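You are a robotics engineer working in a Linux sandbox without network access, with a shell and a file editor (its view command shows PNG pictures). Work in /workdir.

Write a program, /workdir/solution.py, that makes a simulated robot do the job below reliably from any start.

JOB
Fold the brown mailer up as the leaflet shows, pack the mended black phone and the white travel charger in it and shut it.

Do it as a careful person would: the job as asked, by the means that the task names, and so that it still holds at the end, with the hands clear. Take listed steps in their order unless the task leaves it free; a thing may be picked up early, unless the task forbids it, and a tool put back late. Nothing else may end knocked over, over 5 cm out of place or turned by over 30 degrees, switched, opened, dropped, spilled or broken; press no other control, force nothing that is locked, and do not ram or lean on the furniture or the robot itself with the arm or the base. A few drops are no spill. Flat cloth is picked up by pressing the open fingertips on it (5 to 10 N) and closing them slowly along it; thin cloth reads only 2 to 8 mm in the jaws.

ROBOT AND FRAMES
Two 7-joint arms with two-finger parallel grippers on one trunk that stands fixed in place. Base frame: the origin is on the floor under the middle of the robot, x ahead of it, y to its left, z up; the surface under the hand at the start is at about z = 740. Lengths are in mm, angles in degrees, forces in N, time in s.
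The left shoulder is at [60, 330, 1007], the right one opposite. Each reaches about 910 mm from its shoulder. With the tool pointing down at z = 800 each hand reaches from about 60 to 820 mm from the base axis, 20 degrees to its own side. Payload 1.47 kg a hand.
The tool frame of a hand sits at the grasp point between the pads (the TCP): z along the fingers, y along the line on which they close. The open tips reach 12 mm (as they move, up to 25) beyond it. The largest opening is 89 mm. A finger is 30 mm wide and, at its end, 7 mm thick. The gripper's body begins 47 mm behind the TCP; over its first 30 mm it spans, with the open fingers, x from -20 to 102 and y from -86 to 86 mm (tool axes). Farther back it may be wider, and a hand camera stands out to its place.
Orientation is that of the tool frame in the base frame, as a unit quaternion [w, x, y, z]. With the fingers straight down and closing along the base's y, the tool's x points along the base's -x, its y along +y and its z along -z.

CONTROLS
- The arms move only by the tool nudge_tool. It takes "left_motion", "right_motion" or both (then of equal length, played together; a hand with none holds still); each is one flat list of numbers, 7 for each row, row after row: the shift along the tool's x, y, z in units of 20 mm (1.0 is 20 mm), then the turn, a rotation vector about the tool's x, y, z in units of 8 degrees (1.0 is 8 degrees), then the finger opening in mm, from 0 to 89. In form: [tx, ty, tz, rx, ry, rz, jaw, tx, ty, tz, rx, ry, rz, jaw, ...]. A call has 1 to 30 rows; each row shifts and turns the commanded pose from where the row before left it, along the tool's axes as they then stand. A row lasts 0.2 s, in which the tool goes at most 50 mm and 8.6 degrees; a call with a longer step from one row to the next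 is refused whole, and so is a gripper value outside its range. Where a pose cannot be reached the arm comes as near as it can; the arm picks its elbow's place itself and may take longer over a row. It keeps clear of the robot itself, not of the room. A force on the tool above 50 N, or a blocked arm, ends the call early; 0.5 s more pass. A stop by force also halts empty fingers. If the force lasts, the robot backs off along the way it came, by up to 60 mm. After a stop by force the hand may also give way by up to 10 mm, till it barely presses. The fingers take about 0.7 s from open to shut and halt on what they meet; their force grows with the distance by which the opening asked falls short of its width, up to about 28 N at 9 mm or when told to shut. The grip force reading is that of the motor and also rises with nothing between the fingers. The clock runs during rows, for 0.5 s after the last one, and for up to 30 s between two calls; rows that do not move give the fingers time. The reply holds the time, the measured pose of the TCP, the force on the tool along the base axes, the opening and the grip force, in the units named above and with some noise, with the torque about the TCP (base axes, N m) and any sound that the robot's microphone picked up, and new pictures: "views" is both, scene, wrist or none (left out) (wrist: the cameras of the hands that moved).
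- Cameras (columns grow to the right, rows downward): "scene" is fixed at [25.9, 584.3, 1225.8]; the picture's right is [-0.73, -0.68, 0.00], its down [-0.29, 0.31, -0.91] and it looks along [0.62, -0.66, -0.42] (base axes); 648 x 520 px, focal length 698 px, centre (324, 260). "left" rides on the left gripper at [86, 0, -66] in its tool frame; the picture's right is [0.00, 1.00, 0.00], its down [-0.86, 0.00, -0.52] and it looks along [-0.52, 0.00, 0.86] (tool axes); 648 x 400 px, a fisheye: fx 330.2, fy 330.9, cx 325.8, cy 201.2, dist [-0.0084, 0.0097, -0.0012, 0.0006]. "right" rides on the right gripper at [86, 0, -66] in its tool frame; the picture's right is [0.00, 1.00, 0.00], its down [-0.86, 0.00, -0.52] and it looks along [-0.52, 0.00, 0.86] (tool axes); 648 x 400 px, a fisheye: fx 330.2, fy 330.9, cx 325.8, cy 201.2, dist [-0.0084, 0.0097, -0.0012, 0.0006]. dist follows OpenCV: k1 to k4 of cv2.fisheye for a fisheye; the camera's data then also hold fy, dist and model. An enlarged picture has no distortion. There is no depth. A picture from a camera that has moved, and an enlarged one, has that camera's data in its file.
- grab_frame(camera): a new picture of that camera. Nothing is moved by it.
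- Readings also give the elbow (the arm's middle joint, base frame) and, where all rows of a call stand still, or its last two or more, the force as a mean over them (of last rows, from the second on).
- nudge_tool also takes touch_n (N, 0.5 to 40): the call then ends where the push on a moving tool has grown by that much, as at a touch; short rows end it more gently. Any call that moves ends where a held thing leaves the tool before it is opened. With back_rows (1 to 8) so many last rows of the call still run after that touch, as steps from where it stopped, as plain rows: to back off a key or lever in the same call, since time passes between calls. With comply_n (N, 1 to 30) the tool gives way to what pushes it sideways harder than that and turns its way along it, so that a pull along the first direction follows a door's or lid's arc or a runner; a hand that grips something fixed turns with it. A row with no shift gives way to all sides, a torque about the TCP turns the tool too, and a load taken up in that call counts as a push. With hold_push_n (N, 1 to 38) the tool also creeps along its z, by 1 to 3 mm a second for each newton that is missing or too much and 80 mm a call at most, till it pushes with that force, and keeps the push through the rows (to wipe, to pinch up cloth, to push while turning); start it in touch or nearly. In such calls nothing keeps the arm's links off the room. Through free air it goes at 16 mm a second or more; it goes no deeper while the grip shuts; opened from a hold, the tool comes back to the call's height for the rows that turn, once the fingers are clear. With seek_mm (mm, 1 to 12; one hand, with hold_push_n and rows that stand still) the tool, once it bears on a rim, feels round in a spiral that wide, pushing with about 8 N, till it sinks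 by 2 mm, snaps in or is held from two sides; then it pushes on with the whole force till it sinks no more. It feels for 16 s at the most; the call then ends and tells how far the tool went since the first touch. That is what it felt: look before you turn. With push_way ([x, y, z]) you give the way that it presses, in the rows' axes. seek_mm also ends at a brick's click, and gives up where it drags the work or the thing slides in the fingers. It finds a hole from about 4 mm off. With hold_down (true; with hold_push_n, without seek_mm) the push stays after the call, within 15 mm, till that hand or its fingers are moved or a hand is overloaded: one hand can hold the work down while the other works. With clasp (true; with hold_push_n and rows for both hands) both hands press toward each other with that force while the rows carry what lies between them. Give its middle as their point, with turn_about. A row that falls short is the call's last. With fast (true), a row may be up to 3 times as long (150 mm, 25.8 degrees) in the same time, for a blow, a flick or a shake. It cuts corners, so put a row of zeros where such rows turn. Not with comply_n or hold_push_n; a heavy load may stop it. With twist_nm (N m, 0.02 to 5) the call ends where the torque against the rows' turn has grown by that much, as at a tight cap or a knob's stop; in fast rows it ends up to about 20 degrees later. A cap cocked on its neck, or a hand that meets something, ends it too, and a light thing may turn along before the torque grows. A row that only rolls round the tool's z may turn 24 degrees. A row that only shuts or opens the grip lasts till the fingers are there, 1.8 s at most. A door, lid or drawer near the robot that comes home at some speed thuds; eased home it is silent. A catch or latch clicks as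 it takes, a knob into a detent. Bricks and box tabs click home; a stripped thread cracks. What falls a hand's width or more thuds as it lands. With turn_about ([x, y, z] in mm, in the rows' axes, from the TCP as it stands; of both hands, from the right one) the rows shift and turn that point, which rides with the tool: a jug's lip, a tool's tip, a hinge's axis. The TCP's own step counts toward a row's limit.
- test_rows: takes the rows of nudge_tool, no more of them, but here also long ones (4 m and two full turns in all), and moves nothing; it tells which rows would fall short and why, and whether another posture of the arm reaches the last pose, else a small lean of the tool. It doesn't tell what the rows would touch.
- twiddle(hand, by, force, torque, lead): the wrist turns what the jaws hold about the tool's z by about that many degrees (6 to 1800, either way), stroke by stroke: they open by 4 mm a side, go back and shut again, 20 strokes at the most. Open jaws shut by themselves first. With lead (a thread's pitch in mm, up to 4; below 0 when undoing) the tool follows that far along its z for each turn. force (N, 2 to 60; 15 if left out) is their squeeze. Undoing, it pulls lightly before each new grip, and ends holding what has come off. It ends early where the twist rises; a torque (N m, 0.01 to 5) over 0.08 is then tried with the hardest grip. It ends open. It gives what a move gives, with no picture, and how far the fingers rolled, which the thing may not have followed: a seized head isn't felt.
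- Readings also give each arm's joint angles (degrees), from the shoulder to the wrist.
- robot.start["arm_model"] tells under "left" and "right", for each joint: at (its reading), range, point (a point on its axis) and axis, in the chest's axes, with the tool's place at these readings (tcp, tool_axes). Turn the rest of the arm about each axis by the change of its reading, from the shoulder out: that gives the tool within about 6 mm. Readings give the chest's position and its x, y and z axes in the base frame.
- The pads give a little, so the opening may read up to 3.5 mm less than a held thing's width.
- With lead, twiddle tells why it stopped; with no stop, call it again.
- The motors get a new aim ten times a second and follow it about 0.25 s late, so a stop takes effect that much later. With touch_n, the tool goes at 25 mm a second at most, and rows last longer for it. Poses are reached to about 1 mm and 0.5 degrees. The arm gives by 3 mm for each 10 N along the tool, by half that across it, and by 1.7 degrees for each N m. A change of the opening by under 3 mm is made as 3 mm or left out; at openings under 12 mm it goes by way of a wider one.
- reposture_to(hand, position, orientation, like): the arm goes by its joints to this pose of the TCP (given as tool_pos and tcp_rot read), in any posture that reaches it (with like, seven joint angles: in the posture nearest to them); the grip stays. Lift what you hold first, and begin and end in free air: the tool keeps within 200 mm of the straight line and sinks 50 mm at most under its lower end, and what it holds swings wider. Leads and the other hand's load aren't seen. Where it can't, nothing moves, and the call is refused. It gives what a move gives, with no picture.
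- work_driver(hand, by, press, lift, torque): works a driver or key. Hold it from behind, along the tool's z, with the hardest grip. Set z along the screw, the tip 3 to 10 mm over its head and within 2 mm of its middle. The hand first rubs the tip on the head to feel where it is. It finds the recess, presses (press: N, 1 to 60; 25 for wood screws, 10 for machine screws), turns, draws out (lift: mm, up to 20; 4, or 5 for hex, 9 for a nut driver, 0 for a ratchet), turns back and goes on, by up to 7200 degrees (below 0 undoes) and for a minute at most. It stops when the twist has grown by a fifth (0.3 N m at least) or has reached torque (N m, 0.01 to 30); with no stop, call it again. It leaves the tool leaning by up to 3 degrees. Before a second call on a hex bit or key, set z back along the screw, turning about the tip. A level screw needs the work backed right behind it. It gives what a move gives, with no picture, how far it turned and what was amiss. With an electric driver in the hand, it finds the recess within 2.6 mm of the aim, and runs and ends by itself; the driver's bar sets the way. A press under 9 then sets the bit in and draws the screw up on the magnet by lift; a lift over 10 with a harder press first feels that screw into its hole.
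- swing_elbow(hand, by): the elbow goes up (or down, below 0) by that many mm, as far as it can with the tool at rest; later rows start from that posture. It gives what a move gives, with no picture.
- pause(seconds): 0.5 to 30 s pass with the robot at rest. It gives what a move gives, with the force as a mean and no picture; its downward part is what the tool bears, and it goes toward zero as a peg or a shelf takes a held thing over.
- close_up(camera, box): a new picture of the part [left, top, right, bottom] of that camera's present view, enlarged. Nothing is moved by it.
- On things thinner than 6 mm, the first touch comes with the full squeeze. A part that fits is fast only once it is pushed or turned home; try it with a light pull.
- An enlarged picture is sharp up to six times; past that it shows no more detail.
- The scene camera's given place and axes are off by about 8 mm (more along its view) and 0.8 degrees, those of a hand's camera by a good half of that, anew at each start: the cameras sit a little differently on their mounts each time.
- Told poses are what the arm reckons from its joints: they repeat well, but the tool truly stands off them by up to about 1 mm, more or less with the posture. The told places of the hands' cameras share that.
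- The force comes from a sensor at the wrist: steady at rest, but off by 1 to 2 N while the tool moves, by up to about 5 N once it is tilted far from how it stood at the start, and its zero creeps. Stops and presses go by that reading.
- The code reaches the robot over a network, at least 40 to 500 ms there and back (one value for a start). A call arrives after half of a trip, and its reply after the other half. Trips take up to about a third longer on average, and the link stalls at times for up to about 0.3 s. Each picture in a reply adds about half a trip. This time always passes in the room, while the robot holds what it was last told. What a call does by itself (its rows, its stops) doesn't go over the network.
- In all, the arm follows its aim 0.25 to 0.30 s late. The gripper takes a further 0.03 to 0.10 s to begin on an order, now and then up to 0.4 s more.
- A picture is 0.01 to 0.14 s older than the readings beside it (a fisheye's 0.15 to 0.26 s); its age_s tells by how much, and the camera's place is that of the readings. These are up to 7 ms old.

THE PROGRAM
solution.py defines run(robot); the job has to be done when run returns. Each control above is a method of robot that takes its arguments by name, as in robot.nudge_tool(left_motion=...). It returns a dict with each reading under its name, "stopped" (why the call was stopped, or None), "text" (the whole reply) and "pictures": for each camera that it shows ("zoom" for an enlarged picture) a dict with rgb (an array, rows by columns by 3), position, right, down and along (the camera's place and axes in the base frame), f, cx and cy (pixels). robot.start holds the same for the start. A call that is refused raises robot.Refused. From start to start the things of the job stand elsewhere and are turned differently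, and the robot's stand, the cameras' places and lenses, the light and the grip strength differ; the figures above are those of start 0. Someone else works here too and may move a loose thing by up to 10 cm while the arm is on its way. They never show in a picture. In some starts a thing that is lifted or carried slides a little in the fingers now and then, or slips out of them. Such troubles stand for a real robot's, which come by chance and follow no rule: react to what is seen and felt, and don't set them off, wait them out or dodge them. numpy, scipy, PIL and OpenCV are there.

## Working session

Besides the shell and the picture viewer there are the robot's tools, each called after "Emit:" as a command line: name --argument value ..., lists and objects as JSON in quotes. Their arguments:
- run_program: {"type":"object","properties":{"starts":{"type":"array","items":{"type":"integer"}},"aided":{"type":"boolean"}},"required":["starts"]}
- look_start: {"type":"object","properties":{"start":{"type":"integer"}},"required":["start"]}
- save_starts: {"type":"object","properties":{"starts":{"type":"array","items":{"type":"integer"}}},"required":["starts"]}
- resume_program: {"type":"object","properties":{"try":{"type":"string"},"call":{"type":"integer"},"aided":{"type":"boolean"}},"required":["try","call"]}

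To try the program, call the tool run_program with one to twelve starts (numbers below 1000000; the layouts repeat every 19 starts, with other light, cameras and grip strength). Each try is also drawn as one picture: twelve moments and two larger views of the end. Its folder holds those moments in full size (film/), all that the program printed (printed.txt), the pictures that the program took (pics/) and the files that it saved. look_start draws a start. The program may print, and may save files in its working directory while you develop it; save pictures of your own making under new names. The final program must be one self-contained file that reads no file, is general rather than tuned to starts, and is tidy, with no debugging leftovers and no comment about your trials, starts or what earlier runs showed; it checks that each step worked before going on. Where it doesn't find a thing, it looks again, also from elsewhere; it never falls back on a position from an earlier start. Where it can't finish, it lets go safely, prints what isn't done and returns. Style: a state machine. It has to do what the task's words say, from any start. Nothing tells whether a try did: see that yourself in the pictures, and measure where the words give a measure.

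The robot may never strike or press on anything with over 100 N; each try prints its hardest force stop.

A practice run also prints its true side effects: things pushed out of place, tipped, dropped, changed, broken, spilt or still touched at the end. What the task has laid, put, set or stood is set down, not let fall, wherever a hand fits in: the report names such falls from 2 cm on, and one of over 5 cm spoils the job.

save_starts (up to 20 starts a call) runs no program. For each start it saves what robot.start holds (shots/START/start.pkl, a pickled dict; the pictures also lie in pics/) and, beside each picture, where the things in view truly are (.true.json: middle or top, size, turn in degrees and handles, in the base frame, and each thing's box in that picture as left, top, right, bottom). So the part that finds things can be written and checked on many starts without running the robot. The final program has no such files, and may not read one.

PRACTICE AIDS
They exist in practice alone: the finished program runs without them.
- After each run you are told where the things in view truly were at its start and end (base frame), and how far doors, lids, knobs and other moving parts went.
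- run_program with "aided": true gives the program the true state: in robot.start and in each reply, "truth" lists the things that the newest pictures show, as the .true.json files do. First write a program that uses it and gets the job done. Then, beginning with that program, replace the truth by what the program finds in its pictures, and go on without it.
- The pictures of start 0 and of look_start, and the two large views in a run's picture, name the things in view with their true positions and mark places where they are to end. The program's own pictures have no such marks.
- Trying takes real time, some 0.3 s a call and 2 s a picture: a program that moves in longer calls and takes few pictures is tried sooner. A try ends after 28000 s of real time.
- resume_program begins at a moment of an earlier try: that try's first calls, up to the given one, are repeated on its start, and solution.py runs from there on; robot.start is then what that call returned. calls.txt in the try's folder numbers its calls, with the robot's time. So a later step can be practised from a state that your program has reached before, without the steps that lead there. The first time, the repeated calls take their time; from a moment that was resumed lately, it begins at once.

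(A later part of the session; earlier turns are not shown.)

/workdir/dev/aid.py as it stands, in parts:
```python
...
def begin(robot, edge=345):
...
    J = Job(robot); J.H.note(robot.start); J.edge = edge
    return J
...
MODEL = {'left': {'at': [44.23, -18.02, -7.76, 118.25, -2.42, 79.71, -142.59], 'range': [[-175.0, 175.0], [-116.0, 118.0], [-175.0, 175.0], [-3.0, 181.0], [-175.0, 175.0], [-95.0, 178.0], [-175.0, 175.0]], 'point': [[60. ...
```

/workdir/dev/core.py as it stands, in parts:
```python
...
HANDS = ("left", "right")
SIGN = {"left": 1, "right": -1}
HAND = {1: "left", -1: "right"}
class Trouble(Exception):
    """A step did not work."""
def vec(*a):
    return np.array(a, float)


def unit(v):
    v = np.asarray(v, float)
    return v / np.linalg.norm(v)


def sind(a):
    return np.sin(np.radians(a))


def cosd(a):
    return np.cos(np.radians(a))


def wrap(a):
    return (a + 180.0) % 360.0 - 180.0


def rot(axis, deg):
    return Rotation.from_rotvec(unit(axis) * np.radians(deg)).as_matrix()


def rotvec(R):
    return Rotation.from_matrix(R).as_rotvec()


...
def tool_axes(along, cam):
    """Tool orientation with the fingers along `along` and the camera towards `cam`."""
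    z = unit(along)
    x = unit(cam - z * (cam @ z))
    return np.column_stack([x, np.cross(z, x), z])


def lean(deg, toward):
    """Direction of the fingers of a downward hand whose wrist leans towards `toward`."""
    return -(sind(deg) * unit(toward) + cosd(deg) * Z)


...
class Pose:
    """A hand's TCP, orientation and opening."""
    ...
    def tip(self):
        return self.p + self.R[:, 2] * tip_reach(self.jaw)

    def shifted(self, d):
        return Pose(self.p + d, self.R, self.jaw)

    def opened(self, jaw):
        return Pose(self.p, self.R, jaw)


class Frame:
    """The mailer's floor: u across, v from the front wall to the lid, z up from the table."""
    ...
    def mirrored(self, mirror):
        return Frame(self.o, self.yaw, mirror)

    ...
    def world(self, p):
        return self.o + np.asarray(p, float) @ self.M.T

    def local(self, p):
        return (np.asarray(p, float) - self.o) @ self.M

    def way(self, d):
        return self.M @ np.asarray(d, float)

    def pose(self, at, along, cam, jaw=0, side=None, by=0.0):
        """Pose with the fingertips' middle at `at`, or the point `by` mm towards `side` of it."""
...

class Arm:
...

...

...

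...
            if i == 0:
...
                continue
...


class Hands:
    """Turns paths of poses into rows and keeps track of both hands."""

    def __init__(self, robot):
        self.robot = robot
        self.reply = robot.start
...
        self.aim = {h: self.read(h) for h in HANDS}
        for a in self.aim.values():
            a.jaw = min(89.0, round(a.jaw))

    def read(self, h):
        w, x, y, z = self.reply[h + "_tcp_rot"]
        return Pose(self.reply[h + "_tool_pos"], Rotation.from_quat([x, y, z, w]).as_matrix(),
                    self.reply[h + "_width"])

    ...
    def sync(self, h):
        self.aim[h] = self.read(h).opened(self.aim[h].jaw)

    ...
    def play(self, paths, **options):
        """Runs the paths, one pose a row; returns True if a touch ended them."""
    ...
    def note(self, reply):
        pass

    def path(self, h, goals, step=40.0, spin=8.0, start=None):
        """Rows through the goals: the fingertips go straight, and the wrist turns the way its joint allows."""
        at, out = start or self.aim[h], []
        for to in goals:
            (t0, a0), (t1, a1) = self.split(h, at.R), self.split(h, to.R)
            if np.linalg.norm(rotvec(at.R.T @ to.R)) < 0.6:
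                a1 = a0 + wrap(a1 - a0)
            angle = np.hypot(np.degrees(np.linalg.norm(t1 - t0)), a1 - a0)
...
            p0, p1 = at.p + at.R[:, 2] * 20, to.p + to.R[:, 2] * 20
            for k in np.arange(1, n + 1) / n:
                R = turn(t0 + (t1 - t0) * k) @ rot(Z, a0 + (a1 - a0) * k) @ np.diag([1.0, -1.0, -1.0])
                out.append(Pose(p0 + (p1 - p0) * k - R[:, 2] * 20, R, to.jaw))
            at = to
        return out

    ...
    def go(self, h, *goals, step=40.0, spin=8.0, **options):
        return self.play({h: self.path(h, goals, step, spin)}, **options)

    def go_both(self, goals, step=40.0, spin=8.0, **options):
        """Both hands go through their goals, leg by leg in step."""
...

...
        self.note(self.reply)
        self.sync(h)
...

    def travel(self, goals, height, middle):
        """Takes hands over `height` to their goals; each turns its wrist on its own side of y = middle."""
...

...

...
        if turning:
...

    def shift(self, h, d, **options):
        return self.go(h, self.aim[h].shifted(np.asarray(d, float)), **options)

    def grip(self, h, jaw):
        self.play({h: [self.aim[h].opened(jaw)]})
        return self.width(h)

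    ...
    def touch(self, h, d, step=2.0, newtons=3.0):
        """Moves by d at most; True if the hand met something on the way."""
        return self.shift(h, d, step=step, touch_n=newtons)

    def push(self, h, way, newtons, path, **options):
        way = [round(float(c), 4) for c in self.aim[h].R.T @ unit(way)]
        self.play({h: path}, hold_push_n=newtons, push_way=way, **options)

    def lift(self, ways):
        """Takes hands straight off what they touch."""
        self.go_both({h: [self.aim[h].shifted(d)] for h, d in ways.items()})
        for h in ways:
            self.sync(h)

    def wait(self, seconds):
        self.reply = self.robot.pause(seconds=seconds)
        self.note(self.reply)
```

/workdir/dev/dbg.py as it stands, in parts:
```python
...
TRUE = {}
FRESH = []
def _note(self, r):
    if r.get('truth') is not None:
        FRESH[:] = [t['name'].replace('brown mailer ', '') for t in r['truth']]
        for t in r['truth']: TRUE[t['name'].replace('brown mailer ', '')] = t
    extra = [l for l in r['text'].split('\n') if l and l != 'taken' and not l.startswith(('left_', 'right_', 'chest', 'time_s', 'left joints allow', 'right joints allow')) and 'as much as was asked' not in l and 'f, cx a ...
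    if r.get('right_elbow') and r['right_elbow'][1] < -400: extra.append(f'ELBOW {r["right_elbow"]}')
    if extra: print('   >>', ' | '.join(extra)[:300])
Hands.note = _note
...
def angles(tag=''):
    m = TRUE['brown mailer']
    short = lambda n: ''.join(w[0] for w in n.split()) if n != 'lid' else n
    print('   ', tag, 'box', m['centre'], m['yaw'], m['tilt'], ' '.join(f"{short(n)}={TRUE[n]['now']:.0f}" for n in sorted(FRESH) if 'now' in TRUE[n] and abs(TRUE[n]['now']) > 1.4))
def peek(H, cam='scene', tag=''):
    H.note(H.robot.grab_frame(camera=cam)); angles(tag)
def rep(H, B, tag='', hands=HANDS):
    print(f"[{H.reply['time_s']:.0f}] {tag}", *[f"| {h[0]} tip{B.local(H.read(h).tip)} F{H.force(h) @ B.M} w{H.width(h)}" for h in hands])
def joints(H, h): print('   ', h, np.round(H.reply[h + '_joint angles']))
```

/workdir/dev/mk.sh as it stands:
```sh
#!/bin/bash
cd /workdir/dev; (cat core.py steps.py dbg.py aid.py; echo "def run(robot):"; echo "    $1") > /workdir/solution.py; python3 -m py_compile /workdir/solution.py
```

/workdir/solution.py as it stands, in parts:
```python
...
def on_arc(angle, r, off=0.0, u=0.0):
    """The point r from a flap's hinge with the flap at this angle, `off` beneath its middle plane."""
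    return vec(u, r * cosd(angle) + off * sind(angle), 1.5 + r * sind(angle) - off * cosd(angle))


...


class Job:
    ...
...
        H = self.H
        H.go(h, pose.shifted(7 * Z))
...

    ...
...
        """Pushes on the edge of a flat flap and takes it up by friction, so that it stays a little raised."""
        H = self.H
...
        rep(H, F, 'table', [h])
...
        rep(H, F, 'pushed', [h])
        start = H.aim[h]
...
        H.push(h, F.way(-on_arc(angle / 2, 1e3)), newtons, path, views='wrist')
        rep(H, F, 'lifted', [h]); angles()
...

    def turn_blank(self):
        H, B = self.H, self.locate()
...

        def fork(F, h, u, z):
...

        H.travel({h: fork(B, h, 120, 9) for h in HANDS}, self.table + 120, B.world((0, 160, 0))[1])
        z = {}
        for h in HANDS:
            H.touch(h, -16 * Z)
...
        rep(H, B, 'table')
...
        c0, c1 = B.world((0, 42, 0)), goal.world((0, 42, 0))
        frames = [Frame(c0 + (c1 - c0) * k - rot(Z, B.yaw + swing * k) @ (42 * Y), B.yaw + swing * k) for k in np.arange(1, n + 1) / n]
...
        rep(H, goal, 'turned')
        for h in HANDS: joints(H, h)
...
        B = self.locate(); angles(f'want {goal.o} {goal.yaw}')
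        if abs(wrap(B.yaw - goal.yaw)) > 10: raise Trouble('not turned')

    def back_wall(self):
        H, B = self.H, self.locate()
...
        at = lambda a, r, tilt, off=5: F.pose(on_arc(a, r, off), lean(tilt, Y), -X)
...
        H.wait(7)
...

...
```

View /workdir/tmp/wall.png

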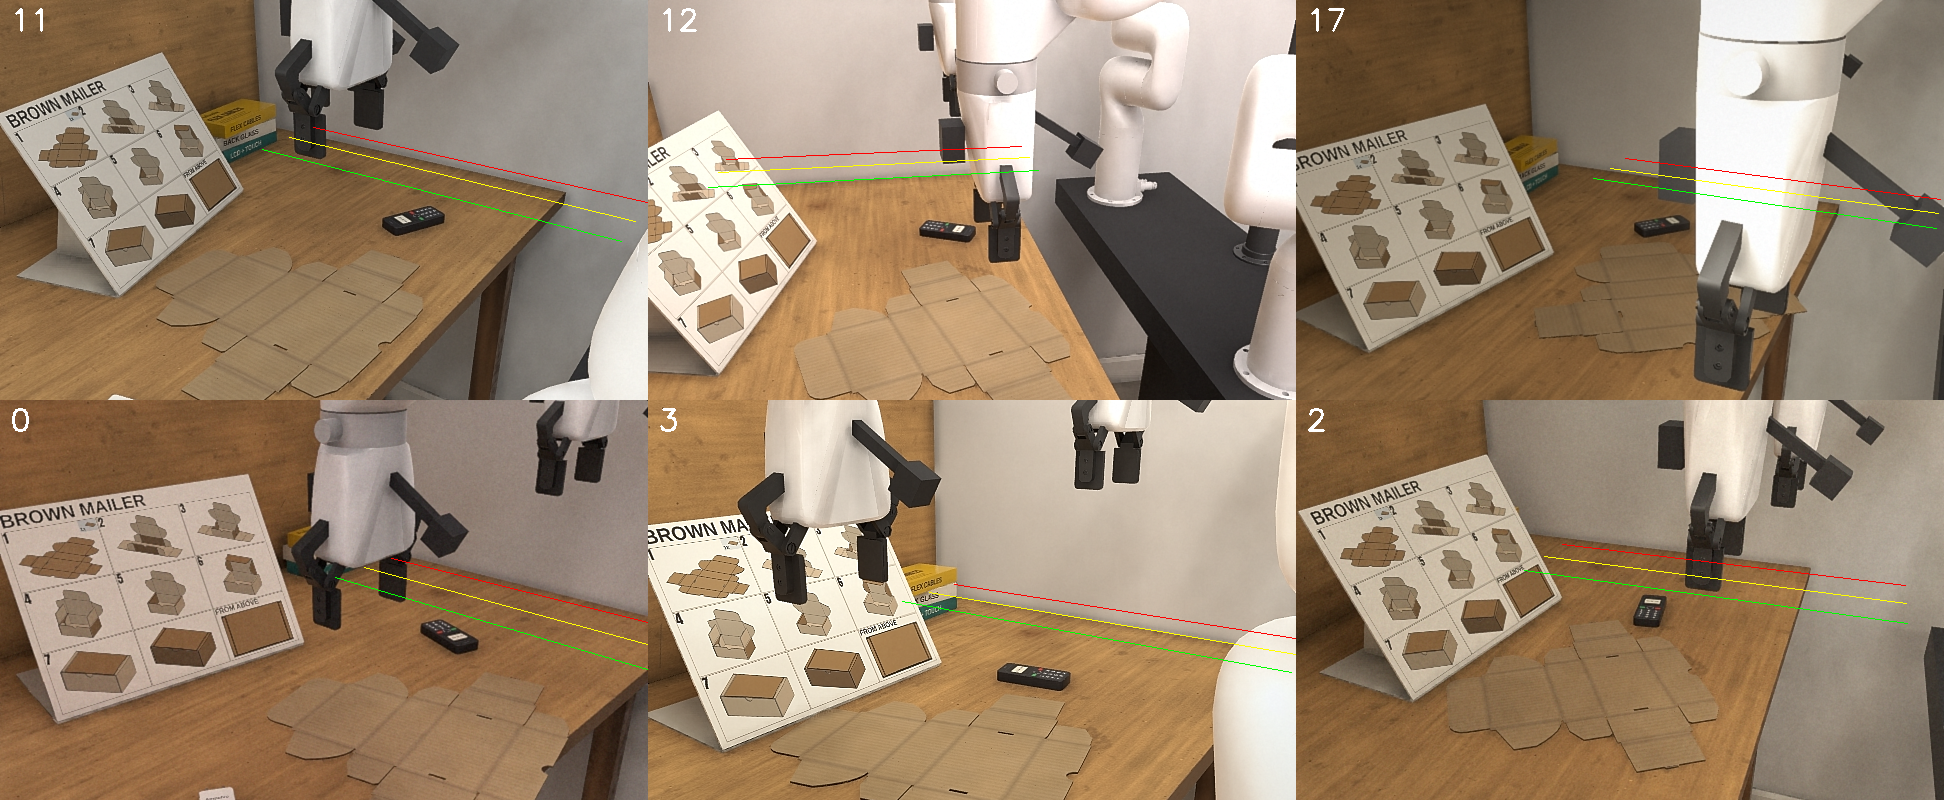

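```bash
cd /workdir/dev; python3 - <<'EOF'
s=open('core.py').read()
s=s.replace('''class Hands:''','''class Arm:
    """An arm's kinematics, used to find the posture with the elbow on top, clear of walls."""

    def __init__(self, start, h):
        model, chest = start["arm_model"][h], np.array(start["chest position"])
        self.at, self.axis = np.array(model["at"]), [unit(a) for a in model["axis"]]
        self.point, self.tcp = np.array(model["point"]) + chest, np.array(model["tcp"]) + chest
        self.R = Rotation.from_matrix(np.array(model["tool_axes"]).T).as_matrix()

    def forward(self, q):
        R, t, points, axes = np.eye(3), np.zeros(3), [], []
        for angle, point, axis in zip(q - self.at, self.point, self.axis):
            points.append(R @ point + t)
            axes.append(R @ axis)
            R = R @ rot(axis, angle)
            t = points[-1] - R @ point
        return R @ self.tcp + t, R @ self.R, np.array(points), np.array(axes)

    def posture(self, pose):
        reach = pose.p - 250 * pose.R[:, 2] - self.point[0]
        q = vec(-np.degrees(np.arctan2(reach[1], reach[0])), 20, 0, 110, 0, 50, 0)
        free = [0, 1, 3, 4, 5, 6]
        for i in range(60):
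            p, R, points, axes = self.forward(q)
            if i == 0:
                q[6] = np.degrees(np.arctan2(pose.R[:, 0] @ np.cross(axes[6], R[:, 0]), pose.R[:, 0] @ R[:, 0]))
                continue
            error = np.r_[(pose.p - p) / 300, rotvec(pose.R @ R.T)]
            J = np.vstack([np.cross(axes, p - points).T / 300, axes.T])[:, free]
            dq = J.T @ np.linalg.solve(J @ J.T + 1e-3 * np.eye(6), error)
            q[free] += np.degrees(dq) * min(1, 0.3 / max(np.abs(dq).max(), 1e-9))
        return np.clip(wrap(q), -174, 174)


class Hands:''')
s=s.replace('''        self.sounds = []
''','''        self.arms = {h: Arm(robot.start, h) for h in HANDS}
''')
a=s.index("    def travel("); b=s.index("    def shift(")
s=s[:a]+'''    def reposture(self, h, to):
        """Goes by the joints to a pose in free air, and ends with the elbow on top."""
        x, y, z, w = Rotation.from_matrix(to.R).as_quat()
        self.reply = self.robot.reposture_to(hand=h, position=to.p.round(2).tolist(), orientation=[w, x, y, z],
                                             like=self.arms[h].posture(to).round(1).tolist())
        self.note(self.reply)
        self.sync(h)
        if self.reply["stopped"]:
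            raise Trouble(self.reply["stopped"])

    def travel(self, goals, height, middle):
        """Takes hands over `height` to their goals; each turns its wrist on its own side of y = middle."""
        def raised(pose):
            return pose.shifted(Z * max(0, height - pose.tip[2]))

        def aside(h, pose):
            return pose.shifted(Y * SIGN[h] * max(0, 150 - SIGN[h] * (pose.p[1] - middle)))

        turning = [h for h, to in goals.items() if np.linalg.norm(rotvec(self.aim[h].R.T @ to.R)) > 0.4]
        if turning:
            self.go_both({h: [raised(self.aim[h]), aside(h, raised(self.aim[h]))] for h in goals}, step=46)
            for h in turning:
                self.reposture(h, aside(h, raised(goals[h])))
        self.go_both({h: [raised(self.aim[h]), raised(to), to] for h, to in goals.items()}, step=46)

'''+s[b:]
s=s.replace('''            n = int(max(1, np.ceil(np.linalg.norm(to.p - at.p) / step), np.ceil(1.15 * angle / spin)))
''','''            n = int(max(1, np.ceil(np.linalg.norm(to.p - at.p) / step), np.ceil(1.1 * angle / spin)))
''')
open('core.py','w').write(s)
s=open('dbg.py').read()
s=s.replace("    if extra: print","    if r.get('right_elbow') and r['right_elbow'][1] < -400: extra.append(f'ELBOW {r[\"right_elbow\"]}')\n    if extra: print")
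open('dbg.py','w').write(s)
s=open('aid.py').read()
s=s.replace("    J = Job(robot);","    if 'arm_model' not in robot.start: robot.start['arm_model'] = MODEL\n    J = Job(robot);").replace("TILT = 18\n","")
import pickle
s+="MODEL = "+repr(pickle.load(open('../shots/11/start.pkl','rb'))['arm_model'])+"\n"
open('aid.py','w').write(s)
EOF
cat > steps.py <<'EOF'


def on_arc(angle, r, off=0.0, u=0.0):
    """The point r from a flap's hinge with the flap at this angle, `off` beneath its middle plane."""
    return vec(u, r * cosd(angle) + off * sind(angle), 1.5 + r * sind(angle) - off * cosd(angle))


def pad(F, at, tilt, cam, jaw=40):
    """An open hand outside a flap, leaning outwards, with the edge of its outer pad at `at`."""
    return F.pose(at, lean(tilt, Y), cam, jaw, side=Y, by=jaw / 2)


class Job:
    def __init__(self, robot):
        self.H = Hands(robot)
        self.table = 740.0

    def land(self, h, pose, newtons, **options):
        """Sets the fingertips down at the pose and presses."""
        H = self.H
        H.go(h, pose.shifted(7 * Z))
        if not H.touch(h, -16 * Z, step=2.5):
            raise Trouble("the fingers met nothing")
        H.push(h, -Z, newtons, [H.aim[h]] * (3 if newtons < 8 else 6), **options)

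    def hold(self, h, pose, newtons=18):
        self.land(h, pose, newtons, hold_down=True)

    def prise(self, h, F, length, u, cam, newtons=8, angle=48):
        """Pushes on the edge of a flat flap and takes it up by friction, so that it stays a little raised."""
        H = self.H
        self.land(h, pad(F, (u, length + 8, 0), 9, cam), 4)
        rep(H, F, 'table', [h])
        H.push(h, F.way(-Y), newtons, [H.aim[h]] * 9)
        rep(H, F, 'pushed', [h])
        start = H.aim[h]
        path = [start.shifted(F.way(on_arc(a, length) - on_arc(0, length))) for a in np.linspace(4, angle, 12)]
        H.push(h, F.way(-on_arc(angle / 2, 1e3)), newtons, path, views='wrist')
        rep(H, F, 'lifted', [h]); angles()
        H.lift({h: F.way((0, 40, 8))})

    def turn_blank(self):
        H, B = self.H, self.locate()
        goal = Frame((np.clip(480, self.edge + 112, self.edge + 175), -55, self.table), 0)
        swing = wrap(goal.yaw - B.yaw - 90) + 90

        def fork(F, h, u, z):
            return F.pose((-SIGN[h] * (u + 15), 162.3, z), -Z, SIGN[h] * X, 72)

        H.travel({h: fork(B, h, 120, 9) for h in HANDS}, self.table + 120, B.world((0, 160, 0))[1])
        z = {}
        for h in HANDS:
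            H.touch(h, -16 * Z)
            z[h] = min(0, B.local(H.aim[h].tip)[2]) - 1.2
        rep(H, B, 'table')
        H.go_both({h: [fork(B, h, 120, z[h]), fork(B, h, 103, z[h])] for h in HANDS}, step=8)
        n = int(max(abs(swing) / 3, np.linalg.norm(goal.o - B.o) / 10)) + 2
        c0, c1 = B.world((0, 42, 0)), goal.world((0, 42, 0))
        frames = [Frame(c0 + (c1 - c0) * k - rot(Z, B.yaw + swing * k) @ (42 * Y), B.yaw + swing * k) for k in np.arange(1, n + 1) / n]
        H.play({h: [fork(F, h, 103, z[h]) for F in frames] for h in HANDS})
        rep(H, goal, 'turned')
        for h in HANDS: joints(H, h)
        H.go_both({h: [fork(goal, h, 108, 10), fork(goal, h, 108, 100)] for h in HANDS})
        B = self.locate(); angles(f'want {goal.o} {goal.yaw}')
        if abs(wrap(B.yaw - goal.yaw)) > 10: raise Trouble('not turned')

    def back_wall(self):
        H, B = self.H, self.locate()
        tuck = Frame(B.world((0, 212, 0)), B.yaw)
        H.travel({"left": pad(tuck, (0, 64, 40), 9, -X), "right": B.pose((0, 150, 40), lean(35, -Y), -X)}, self.table + 100, B.world((0, 120, 0))[1])
        self.hold("right", B.pose((0, 150, 5), lean(35, -Y), -X))
        self.prise("left", tuck, 56, 0, -X, angle=60)
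        H.lift({"right": 30 * Z}); peek(H, 'left')
        if 'tuck flap' in FRESH and TRUE['tuck flap']['now'] < 8: raise Trouble('flat')
        H.go_both({"left": [B.pose((0, 290, 30), lean(38, Y), -X)], "right": [B.pose((0, -28, 40), lean(55, -Y), -X)]})
        self.hold("right", B.pose((0, -28, 9), lean(55, -Y), -X), 20)
        rep(H, B, 'held'); joints(H, 'right')
        F = Frame(B.world((0, 51.5, 0)), B.yaw)
        at = lambda a, r, tilt, off=5: F.pose(on_arc(a, r, off), lean(tilt, Y), -X)
        H.go("left", at(2, 235, 38, 2), at(2, 207, 38, 2), step=12, views='wrist'); angles('under')
        H.go("left", *[at(a, np.interp(a, (0, 50), (207, 190)), 38) for a in range(8, 105, 8)], step=25, views='wrist'); angles('up'); rep(H, B)
        H.go("left", at(100, 48, 35), step=20, views='wrist'); angles('slid'); rep(H, B)
        arc = [at(a, 48, np.interp(a, (100, 140), (35, 15)), 3) for a in range(80, 141, 10)]
        H.go("left", *arc[3:], step=10, views='wrist'); angles('folded'); rep(H, B)
        H.wait(7)
        H.go("left", *arc[::-1], F.pose((0, 80, 70), lean(35, Y), -X), step=15)
        H.lift({"right": 40 * Z}); peek(H, 'right')

    def front_wall(self):
        H, B = self.H, self.locate()
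        F = Frame(B.world((0, -51.5, 0)), B.yaw + 180, -1)
        H.travel({"right": pad(F, (-25, 69, 60), 9, X), "left": B.pose((-30, 15, 250), lean(28, -X), -X)}, self.table + 250, B.o[1])
        self.hold("left", B.pose((-20, 15, 10), lean(28, -X), -X))
        self.prise("right", F, 61, -26, X); peek(H, 'right')
        at = lambda a, r, tilt, off=1.5: pad(F, on_arc(a, r, off, 35), tilt, X)
        H.go("right", at(6, 75, 30), at(6, 55, 30), step=12, views='wrist'); angles('under')
        arc = [at(a, np.interp(a, (6, 70), (55, 48)), np.interp(a, (80, 140), (30, 20))) for a in range(20, 141, 10)]
        H.go("right", *arc, step=10, views='wrist'); angles('folded'); rep(H, B)
        H.wait(7)
        H.go("right", *arc[::-1][:7], arc[6].shifted(60 * Z), step=15)
        H.lift({"left": 240 * Z}); peek(H, 'right')
EOF
./mk.sh "attempt(begin(robot), 'turn_blank', 'back_wall', 'front_wall')"; python3 - <<'EOF'
import pickle
exec(open('/workdir/solution.py').read())
s=pickle.load(open('/workdir/shots/11/start.pkl','rb'))
for h in HANDS:
    a=Arm(s,h)
    for p,al,cam in (((480,-80,760),lean(55,-Y),-X),((480,200,760),lean(35,Y),-X),((480,0,760),-Z,X),((480,0,760),-Z,SIGN[h]*-Y)):
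        P=Pose(p,tool_axes(al,cam),0); q=a.posture(P); f=a.forward(q); print(h,q,np.linalg.norm(f[0]-P.p).round(1),f[2][3],f[2][4])
EOF
```

```text
left [  57.    83.2    0.    24.7  -29.6  117.2 -125.5] 36.8 [221.8  81.  989.8] [ 412.4 -212.4  958.5]
left [  5.3  19.5   0.  133.9  60.8  40.9 132.9] 0.0 [ 206.6  316.6 1265.7] [428.2 296.  994. ]
left [ 38.2  29.8   0.  113.4  -0.   36.7  38.2] 0.0 [ 210.4  211.9 1235. ] [ 420.3   47.  1006.8]
left [ 38.2  29.8   0.  113.4  -0.   36.7 -51.8] 0.0 [ 210.4  211.9 1235. ] [ 420.3   47.  1006.8]
right [ 12.6  28.4   0.  128.2  85.5  53.3 118.9] 0.0 [ 241.1 -289.2 1239.7] [ 443.2 -243.9  956.2]
right [  58.5   80.1    0.    23.   -18.4  101.  -122.1] 50.9 [ 215.4  -76.  1005.9] [ 398.8  223.5 1004. ]
right [ 38.1  29.8   0.  113.5   0.   36.7  38.1] 0.0 [ 210.3 -211.8 1235.2] [ 420.2  -47.1 1006.8]
right [ 38.1  29.8   0.  113.5   0.   36.7 -51.9] 0.0 [ 210.4 -211.7 1235.1] [ 420.3  -47.  1006.8]
```

```bash
cd /workdir/dev; python3 - <<'EOF'
s=open('core.py').read()
s=s.replace("q = vec(-np.degrees(np.arctan2(reach[1], reach[0])), 20","q = vec(self.axis[0][2] * np.degrees(np.arctan2(reach[1], reach[0])), 20")
open('core.py','w').write(s)
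s=open('steps.py').read()
a=s.index("    def back_wall"); b=s.index("    def front_wall")
s=s[:a]+s[a:b].replace(", -X",", X")+s[b:]
open('steps.py','w').write(s)
EOF
./mk.sh "attempt(begin(robot), 'turn_blank', 'back_wall', 'front_wall')"
```

```text
(no output)
```

Emit:
run_program --starts '[11]' --aided true

```text
start 11: the program ran to its end; ended at 127 s after 60 calls; force stops 0; side effects: none; picture: runs/021_start11/film.png
truly, at the start (base frame, mm): brown mailer middle [493.0, -6.0, 741.0], turned -90.0 degrees; mended black phone middle [528.0, -349.0, 748.0], turned -25.0 degrees; brown mailer inside top [497.0, -6.0, 743.0], turned -90.0 degrees; white travel charger middle [544.0, 284.0, 751.0], turned 104.0 degrees; brown mailer right back ear middle [573.0, -113.0, 741.0], turned to 0.0 degrees (shut 90.0, open 0.0); brown mailer right inner wall middle [492.0, -191.0, 741.0], turned to -0.0 degrees (shut 90.0, open 0.0); brown mailer right lid wing middle [655.0, -106.0, 741.0], turned to 0.0 degrees (shut 90.0, open 0.0); brown mailer right wall top middle [492.0, -158.0, 741.0], turned to -0.0 degrees (shut 90.0, open 0.0); brown mailer right outer wall middle [492.0, -125.0, 741.0], turned to -0.0 degrees (shut 90.0, open 0.0); brown mailer left front ear middle [413.0, 102.0, 741.0], turned to -0.0 degrees (shut 90.0, open 0.0); brown mailer lid middle [655.0, -6.0, 741.0], turned to -0.0 degrees (shut 90.0, open 0.0); brown mailer back wall middle [575.0, -6.0, 741.0], turned to -0.0 degrees (shut 90.0, open 0.0); brown mailer left outer wall middle [494.0, 114.0, 741.0], turned to -0.0 degrees (shut 90.0, open 0.0); brown mailer front wall middle [411.0, -5.0, 741.0], turned to 0.0 degrees (shut 90.0, open 0.0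); brown mailer right front ear middle [412.0, -113.0, 741.0], turned to -0.0 degrees (shut 90.0, open 0.0); brown mailer left wall top middle [494.0, 147.0, 741.0], turned to -0.0 degrees (shut 90.0, open 0.0)
truly, at the end (base frame, mm): brown mailer middle [485.0, -53.0, 741.0], turned 0.0 degrees; mended black phone middle [528.0, -349.0, 748.0], turned -25.0 degrees; brown mailer inside top [485.0, -49.0, 743.0], turned 0.0 degrees; white travel charger middle [544.0, 284.0, 751.0], turned 104.0 degrees; brown mailer front wall middle [485.0, -110.0, 771.0], turned to 80.3 degrees (shut 90.0, open 0.0); brown mailer tuck flap middle [485.0, 38.0, 923.0], turned to 21.3 degrees (shut 90.0, open 0.0); brown mailer right front ear middle [592.0, -110.0, 770.0], turned to -1.1 degrees (shut 90.0, open 0.0); brown mailer lid middle [485.0, 27.0, 849.0], turned to -0.2 degrees (shut 90.0, open 0.0); brown mailer right lid wing middle [584.0, 27.0, 849.0], turned to 0.1 degrees (shut 90.0, open 0.0); brown mailer back wall middle [485.0, 6.0, 771.0], turned to 74.9 degrees (shut 90.0, open 0.0); brown mailer right outer wall middle [604.0, -53.0, 742.0], turned to 0.0 degrees (shut 90.0, open 0.0); brown mailer right back ear middle [592.0, 6.0, 769.0], turned to -0.9 degrees (shut 90.0, open 0.0); brown mailer left front ear middle [377.0, -110.0, 770.0], turned to -1.1 degrees (shut 90.0, open 0.0); brown mailer left lid wing middle [385.0, 27.0, 849.0], turned to 0.1 degrees (shut 90.0, open 0.0); brown mailer right wall top middle [638.0, -53.0, 742.0], turned to -0.0 degrees (shut 90.0, open 0.0); brown mailer right inner wall middle [671.0, -53.0, 742.0], turned to -0.0 degrees (shut 90.0, open 0.0)
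truly, parts that move: brown mailer right back ear turns from 90 (shut) to 0 (open) degrees: 0 at the start, -6.8 to 0.1 on the way, -0.9 at the end; brown mailer right inner wall turns from 90 (shut) to 0 (open) degrees: -0 at the start, -0 to -0 on the way, -0 at the end; brown mailer right lid wing turns from 90 (shut) to 0 (open) degrees: 0 at the start, 0 to 0.1 on the way, 0.1 at the end; brown mailer right wall top turns from 90 (shut) to 0 (open) degrees: -0 at the start, -0 to -0 on the way, -0 at the end; brown mailer right outer wall turns from 90 (shut) to 0 (open) degrees: -0 at the start, -0 to 0.2 on the way, 0 at the end; brown mailer left front ear turns from 90 (shut) to 0 (open) degrees: -0 at the start, -3.7 to 0.1 on the way, -1.1 at the end; brown mailer lid turns from 90 (shut) to 0 (open) degrees: -0 at the start, -0.9 to 10.5 on the way, -0.2 at the end; brown mailer back wall turns from 90 (shut) to 0 (open) degrees: -0 at the start, -0 to 138.1 on the way, 74.9 at the end
== turn_blank t=0
[13] table | l tip[-136.   163.5    0. ] F[-0.1 -0.3  0.8] w72.2 | r tip[135.1 162.4   0.2] F[-0.2 -0.1  0.6] w72.2
[22] turned | l tip[-117.8  163.2   -0.2] F[2.2 1.3 5.9] w72.5 | r tip[117.7 163.    0. ] F[ 2.3 -1.5  4.5] w72.5
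    left [ 47.   8. -10. 149.   3.  23.  34.]
    right [  29.   62.   19.   59.  -20.   62. -132.]
    want [480. -55. 740.] 0 box [481.0, -53.0, 741.0] 0.0 0 
== back_wall t=24
[42] table | l tip[-0.6 44.1  3.7] F[-1.7  0.5  4.5] w40.0
[44] pushed | l tip[ 0.3 35.4  3.6] F[-1.4  4.2  4.6] w41.1
[48] lifted | l tip[-1.1  4.5 50.9] F[-1.   0.  -0.1] w40.0
     box [482.0, -53.0, 742.0] 0.0 0 tf=22
     box [482.0, -53.0, 742.0] 0.0 0 tf=22
[58] held | l tip[ -0.7 290.2  29.9] F[-0.8 -0.1  0.3] w0.0 | r tip[  0.4 -27.4   8.7] F[-6.9 -3.4 18.2] w0.0
    right [ -1.  28.  11. 129.  80.  50. -61.]
    under box [483.0, -53.0, 741.0] 0.0 0 lid=2 tf=24
    up box [483.0, -53.0, 741.0] 0.0 0 bw=91 lid=10 tf=31
[66]  | l tip[ -0.3  10.4 186.1] F[-0.7  0.7  1.2] w0.0 | r tip[  0.8 -27.2   8.6] F[-6.6 -3.1 20.2] w0.0
    slid box [483.0, -53.0, 741.0] 0.0 0 bw=100 tf=24
[68]  | l tip[ 0.1 49.6 48.8] F[-0.4  2.2  1.1] w0.0 | r tip[  1.  -27.1   8.6] F[-6.4 -3.  20.1] w0.0
    folded box [483.0, -53.0, 741.0] 0.0 0 bw=138 lbe=-4 rbe=-4 tf=22
[70]  | l tip[-0.3 19.8 35.2] F[-2.   5.3  5.2] w0.0 | r tip[  1.1 -27.1   8.6] F[-5.9 -2.6 19.5] w0.0
     box [484.0, -53.0, 741.0] 0.0 0 bw=79 tf=21
== front_wall t=82
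[102] table | r tip[-25.8  49.2   3.6] F[-1.8  0.8  4. ] w40.0
[104] pushed | r tip[-25.3  40.4   3.6] F[-1.   4.4  4.9] w41.1
[107] lifted | r tip[-26.7  17.1  47.5] F[-0.1 -1.   0.6] w40.0
     box [484.0, -53.0, 741.0] 0.0 0 bw=75 fw=16
     box [485.0, -53.0, 741.0] 0.0 0 bw=75 fw=16
    under box [485.0, -53.0, 741.0] 0.0 0 bw=75 fw=16
    folded box [485.0, -53.0, 741.0] 0.0 0 bw=75 fw=136 lfe=-2 rfe=-2
[114]  | l tip[-20.5  14.9   9.3] F[-3.   4.5 17.6] w0.0 | r tip[36.4  1.6 42.3] F[-1.6 -4.2  4.1] w40.3
     box [485.0, -53.0, 741.0] 0.0 0 bw=75 fw=80 tf=21
```

```bash
cd /workdir/dev; cat >> steps.py <<'EOF'

    def turn_box(self):
        H, B = self.H, self.locate()
        goal = Frame((max(self.edge + 90, 450), 50, self.table), 90)
        swing = wrap(goal.yaw - B.yaw)
        pinch = lambda F, r, jaw: F.pose((0, -51.5 - r * cosd(83), 1.5 + r * sind(83)), lean(7, -Y), X, 0).opened(jaw)
        H.travel({"right": pinch(B, 90, 40), "left": Pose((B.o[0], 330, self.table + 250), tool_axes(-Z, X), 0)}, self.table + 130, B.o[1])
        H.go("right", pinch(B, 28, 40))
        w = H.grip("right", 0); print('pinch', w)
        n = int(abs(swing) / 5) + 2
        H.play({"right": [pinch(Frame(B.o + (goal.o - B.o) * k, B.yaw + swing * k), 28, 0) for k in np.arange(1, n + 1) / n]})
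        H.grip("right", 40)
        H.go("right", pinch(goal, 130, 40))
        B = self.locate(); angles(f'want {goal.o} {goal.yaw}')

    def steady(self, B, holder, other):
        """One hand goes to `other` while the holder presses on the box's floor."""
        H, S = self.H, B.mirrored(SIGN[holder])
        worker = HAND[-SIGN[holder]]
        H.travel({holder: S.pose((20, -5, 130), lean(22, X), -Y), worker: other}, self.table + 130, B.o[1])
        self.hold(holder, S.pose((20, -5, 4), lean(22, X), -Y), 16)

    def ears(self, h):
        H, B = self.H, self.locate()
        S = B.mirrored(SIGN[h])
        at = lambda u, v, z=24: S.pose((u, v, z), lean(50, X), -Y)
        self.steady(B, HAND[-SIGN[h]], at(170, 85, 80))
        for w in (1, -1):
            sweep = [at(*p) for p in ((122, 84 * w), (120, 62 * w), (110, 45 * w), (94, 33 * w), (80, 14 * w), (57, 24 * w))]
            H.go(h, at(170, 84 * w, 40), sweep[0], step=30)
            H.go(h, *sweep[1:4], step=10, views='wrist'); angles('swept')
            H.go(h, *sweep[4:], step=8, views='wrist'); angles('poked'); rep(H, S)
            H.wait(3)
            H.go(h, sweep[4], at(100, 30 * w), at(170, 30 * w, 40), step=14, views='wrist'); angles('rest')

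    def left_ears(self):
        self.ears("left")
        self.H.lift({"right": 130 * Z})

    def right_ears(self):
        self.ears("right")
        self.H.lift({"left": 130 * Z})

    def side_wall(self, h):
        H, B = self.H, self.locate()
        S = B.mirrored(SIGN[h])
        top = Frame(S.world((153, 0, 0)), B.yaw - 90 * SIGN[h], SIGN[h])
        F = Frame(S.world((88.3, 0, 0)), top.yaw, SIGN[h])
        holder = HAND[-SIGN[h]]
        self.steady(B, holder, pad(top, (25, 70, 40), 9, X))
        self.prise(h, top, 62, 25, X, newtons=6, angle=50); peek(H, h)
        at = lambda v, z, tilt, jaw=40: pad(F, (0, v, z), tilt, X, jaw)
        H.go(h, at(150, 6, 30), at(120, 6, 30), step=12, views='wrist'); angles('under')
        H.go(h, *[at(*on_arc(a, np.interp(a, (5, 60), (120, 108)), 1.5)[1:], 30) for a in range(10, 111, 10)], step=20, views='wrist'); angles('up'); rep(H, S)
        H.go(h, at(0, 110, 30), at(60, 125, 30), at(110, 125, 25), step=20, views='wrist'); angles('rest')
        inner = lambda u, z, tilt, jaw: S.pose((u, 0, z), lean(tilt, X), -Y, jaw, side=-X, by=jaw / 2)
        H.go(h, inner(185, 110, 25, 50), inner(180, 72, 25, 50), step=20)
        for p in ((140, 85, 25, 50), (95, 100, 25, 50), (65, 92, 25, 50), (48, 68, 25, 48), (48, 46, 12, 43), (60, 30, 0, 31), (74, 26, 0, 17), (81, 26, 0, 7)):
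            H.go(h, inner(*p), step=8, views='wrist'); angles(p); rep(H, S, '', [h])
        H.grip(h, 0); peek(H, h)
        H.grip(h, 30)
        H.lift({h: 110 * Z, holder: 130 * Z}); peek(H, h)

    def right_wall(self):
        self.side_wall("right")

    def left_wall(self):
        self.side_wall("left")
EOF
tail -2 ../runs/021_start11/calls.txt; ./mk.sh "attempt(begin(robot), 'turn_box', 'left_ears', 'right_ears')"
```

```text
59 126.9 s nudge_tool
60 127.0 s grab_frame
```

Emit:
resume_program --try "021_start11" --call 60 --aided true

```text
start 11: the program ran to its end; ended at 224 s after 49 calls; force stops 0; side effects: none; picture: runs/022_start11/film.png
truly, at the start (base frame, mm): brown mailer middle [493.0, -6.0, 741.0], turned -90.0 degrees; mended black phone middle [528.0, -349.0, 748.0], turned -25.0 degrees; brown mailer inside top [497.0, -6.0, 743.0], turned -90.0 degrees; white travel charger middle [544.0, 284.0, 751.0], turned 104.0 degrees; brown mailer right back ear middle [573.0, -113.0, 741.0], turned to 0.0 degrees (shut 90.0, open 0.0); brown mailer right inner wall middle [492.0, -191.0, 741.0], turned to -0.0 degrees (shut 90.0, open 0.0); brown mailer right lid wing middle [655.0, -106.0, 741.0], turned to 0.0 degrees (shut 90.0, open 0.0); brown mailer right wall top middle [492.0, -158.0, 741.0], turned to -0.0 degrees (shut 90.0, open 0.0); brown mailer right outer wall middle [492.0, -125.0, 741.0], turned to -0.0 degrees (shut 90.0, open 0.0); brown mailer left front ear middle [413.0, 102.0, 741.0], turned to -0.0 degrees (shut 90.0, open 0.0); brown mailer lid middle [655.0, -6.0, 741.0], turned to -0.0 degrees (shut 90.0, open 0.0); brown mailer back wall middle [575.0, -6.0, 741.0], turned to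 -0.0 degrees (shut 90.0, open 0.0); brown mailer left outer wall middle [494.0, 114.0, 741.0], turned to -0.0 degrees (shut 90.0, open 0.0); brown mailer front wall middle [411.0, -5.0, 741.0], turned to 0.0 degrees (shut 90.0, open 0.0); brown mailer right front ear middle [412.0, -113.0, 741.0], turned to -0.0 degrees (shut 90.0, open 0.0); brown mailer left wall top middle [494.0, 147.0, 741.0], turned to -0.0 degrees (shut 90.0, open 0.0)
truly, at the end (base frame, mm): brown mailer middle [455.0, 47.0, 741.0], turned 89.0 degrees; mended black phone middle [528.0, -349.0, 748.0], turned -25.0 degrees; white travel charger middle [544.0, 284.0, 751.0], turned 104.0 degrees; brown mailer left inner wall middle [453.0, -139.0, 742.0], turned to -0.0 degrees (shut 90.0, open 0.0); brown mailer left wall top middle [453.0, -106.0, 742.0], turned to -0.0 degrees (shut 90.0, open 0.0); brown mailer left outer wall middle [454.0, -72.0, 742.0], turned to 0.6 degrees (shut 90.0, open 0.0); brown mailer left front ear middle [492.0, -41.0, 775.0], turned to 84.4 degrees (shut 90.0, open 0.0); brown mailer lid middle [366.0, 48.0, 846.0], turned to -0.3 degrees (shut 90.0, open 0.0); brown mailer right lid wing middle [381.0, 142.0, 851.0], turned to 39.2 degrees (shut 90.0, open 0.0); brown mailer tuck flap middle [350.0, 48.0, 920.0], turned to 21.3 degrees (shut 90.0, open 0.0); brown mailer left back ear middle [414.0, -39.0, 776.0], turned to 87.5 degrees (shut 90.0, open 0.0); brown mailer right back ear middle [417.0, 133.0, 776.0], turned to 88.4 degrees (shut 90.0, open 0.0); brown mailer right front ear middle [495.0, 137.0, 775.0], turned to 74.5 degrees (shut 90.0, open 0.0); brown mailer front wall middle [515.0, 46.0, 771.0], turned to 74.7 degrees (shut 90.0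, open 0.0); brown mailer back wall middle [394.0, 47.0, 770.0], turned to 70.4 degrees (shut 90.0, open 0.0); brown mailer left lid wing middle [365.0, -51.0, 846.0], turned to 0.1 degrees (shut 90.0, open 0.0)
truly, parts that move: brown mailer right back ear turns from 90 (shut) to 0 (open) degrees: 0 at the start, -6.8 to 155 on the way, 88.4 at the end; brown mailer right inner wall turns from 90 (shut) to 0 (open) degrees: -0 at the start, -0 to -0 on the way, -0 at the end; brown mailer right lid wing turns from 90 (shut) to 0 (open) degrees: 0 at the start, 0 to 77.4 on the way, 39.2 at the end; brown mailer right wall top turns from 90 (shut) to 0 (open) degrees: -0 at the start, -0 to -0 on the way, -0 at the end; brown mailer right outer wall turns from 90 (shut) to 0 (open) degrees: -0 at the start, -0 to 0.2 on the way, 0 at the end; brown mailer left front ear turns from 90 (shut) to 0 (open) degrees: -0 at the start, -3.7 to 148.7 on the way, 84.4 at the end; brown mailer lid turns from 90 (shut) to 0 (open) degrees: -0 at the start, -2.9 to 10.5 on the way, -0.3 at the end; brown mailer back wall turns from 90 (shut) to 0 (open) degrees: -0 at the start, -0 to 138.1 on the way, 70.4 at the end
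== turn_box t=127
pinch 3.0
    want [450.  50. 740.] 90 box [449.0, 49.0, 741.0] 90.0 0 bw=70 fw=80 tf=21
== left_ears t=146
    swept box [454.0, 47.0, 741.0] 89.0 0 bw=78 fw=80 lid=-3 rbe=78 rlw=42
    poked box [454.0, 47.0, 741.0] 89.0 0 bw=70 fw=80 rbe=154 rlw=77
[165]  | l tip[57.9 23.7 23.8] F[2.6 0.6 1.3] w0.0 | r tip[-20.9  -8.7   3.1] F[-6.2  1.7 15. ] w0.0
    rest box [454.0, 47.0, 741.0] 89.0 0 bw=71 fw=80 rbe=88 rlw=42
    swept box [454.0, 47.0, 741.0] 89.0 0 bw=71 fw=89 rbe=88 rfe=80 rlw=42
    poked box [454.0, 47.0, 741.0] 89.0 0 bw=71 fw=78 rbe=88 rfe=143 rlw=42
[177]  | l tip[ 57.7 -23.2  23.4] F[1.  1.5 0.8] w0.0 | r tip[-20.5  -8.8   3.2] F[-4.2  1.2 15.4] w0.0
    rest box [454.0, 48.0, 741.0] 89.0 0 bw=71 fw=76 rbe=88 rfe=81
== right_ears t=185
    swept box [455.0, 47.0, 741.0] 89.0 0 bw=85 fw=76 lbe=85 rbe=88 rfe=78
    poked box [455.0, 47.0, 741.0] 89.0 0 bw=71 fw=76 lbe=153 rbe=88 rfe=78
[203]  | l tip[-19.7  -6.3   3.2] F[-3.   4.1 16. ] w0.0 | r tip[55.9 25.7 25.2] F[0.9 0.4 0.6] w0.0
    rest box [455.0, 47.0, 741.0] 89.0 0 bw=70 fw=76 lbe=88 rbe=88 rfe=78
    swept box [455.0, 47.0, 741.0] 89.0 0 bw=70 fw=88 lbe=88 lfe=86 rbe=88 rfe=74 rlw=39
    poked box [455.0, 47.0, 741.0] 89.0 0 bw=70 fw=76 lbe=88 lfe=149 rbe=88 rfe=74
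[216]  | l tip[-19.4  -6.6   3. ] F[-2.5  3.6 15.9] w0.0 | r tip[ 56.  -22.3  24.4] F[0.8 1.5 0.8] w0.0
    rest box [455.0, 47.0, 741.0] 89.0 0 bw=70 fw=75 lbe=88 lfe=84 rbe=88 rfe=74 rlw=39
```

```bash
cd /workdir/dev; tail -2 ../runs/022_start11/calls.txt; ./mk.sh "attempt(begin(robot), 'right_wall')"; ls ../runs/022_start11/film
```

```text
108 221.9 s nudge_tool
109 223.4 s nudge_tool
00_0s.png
01_21s.png
02_39s.png
03_56s.png
04_84s.png
05_102s.png
06_114s.png
07_136s.png
08_146s.png
09_173s.png
10_195s.png
11_224s.png
```

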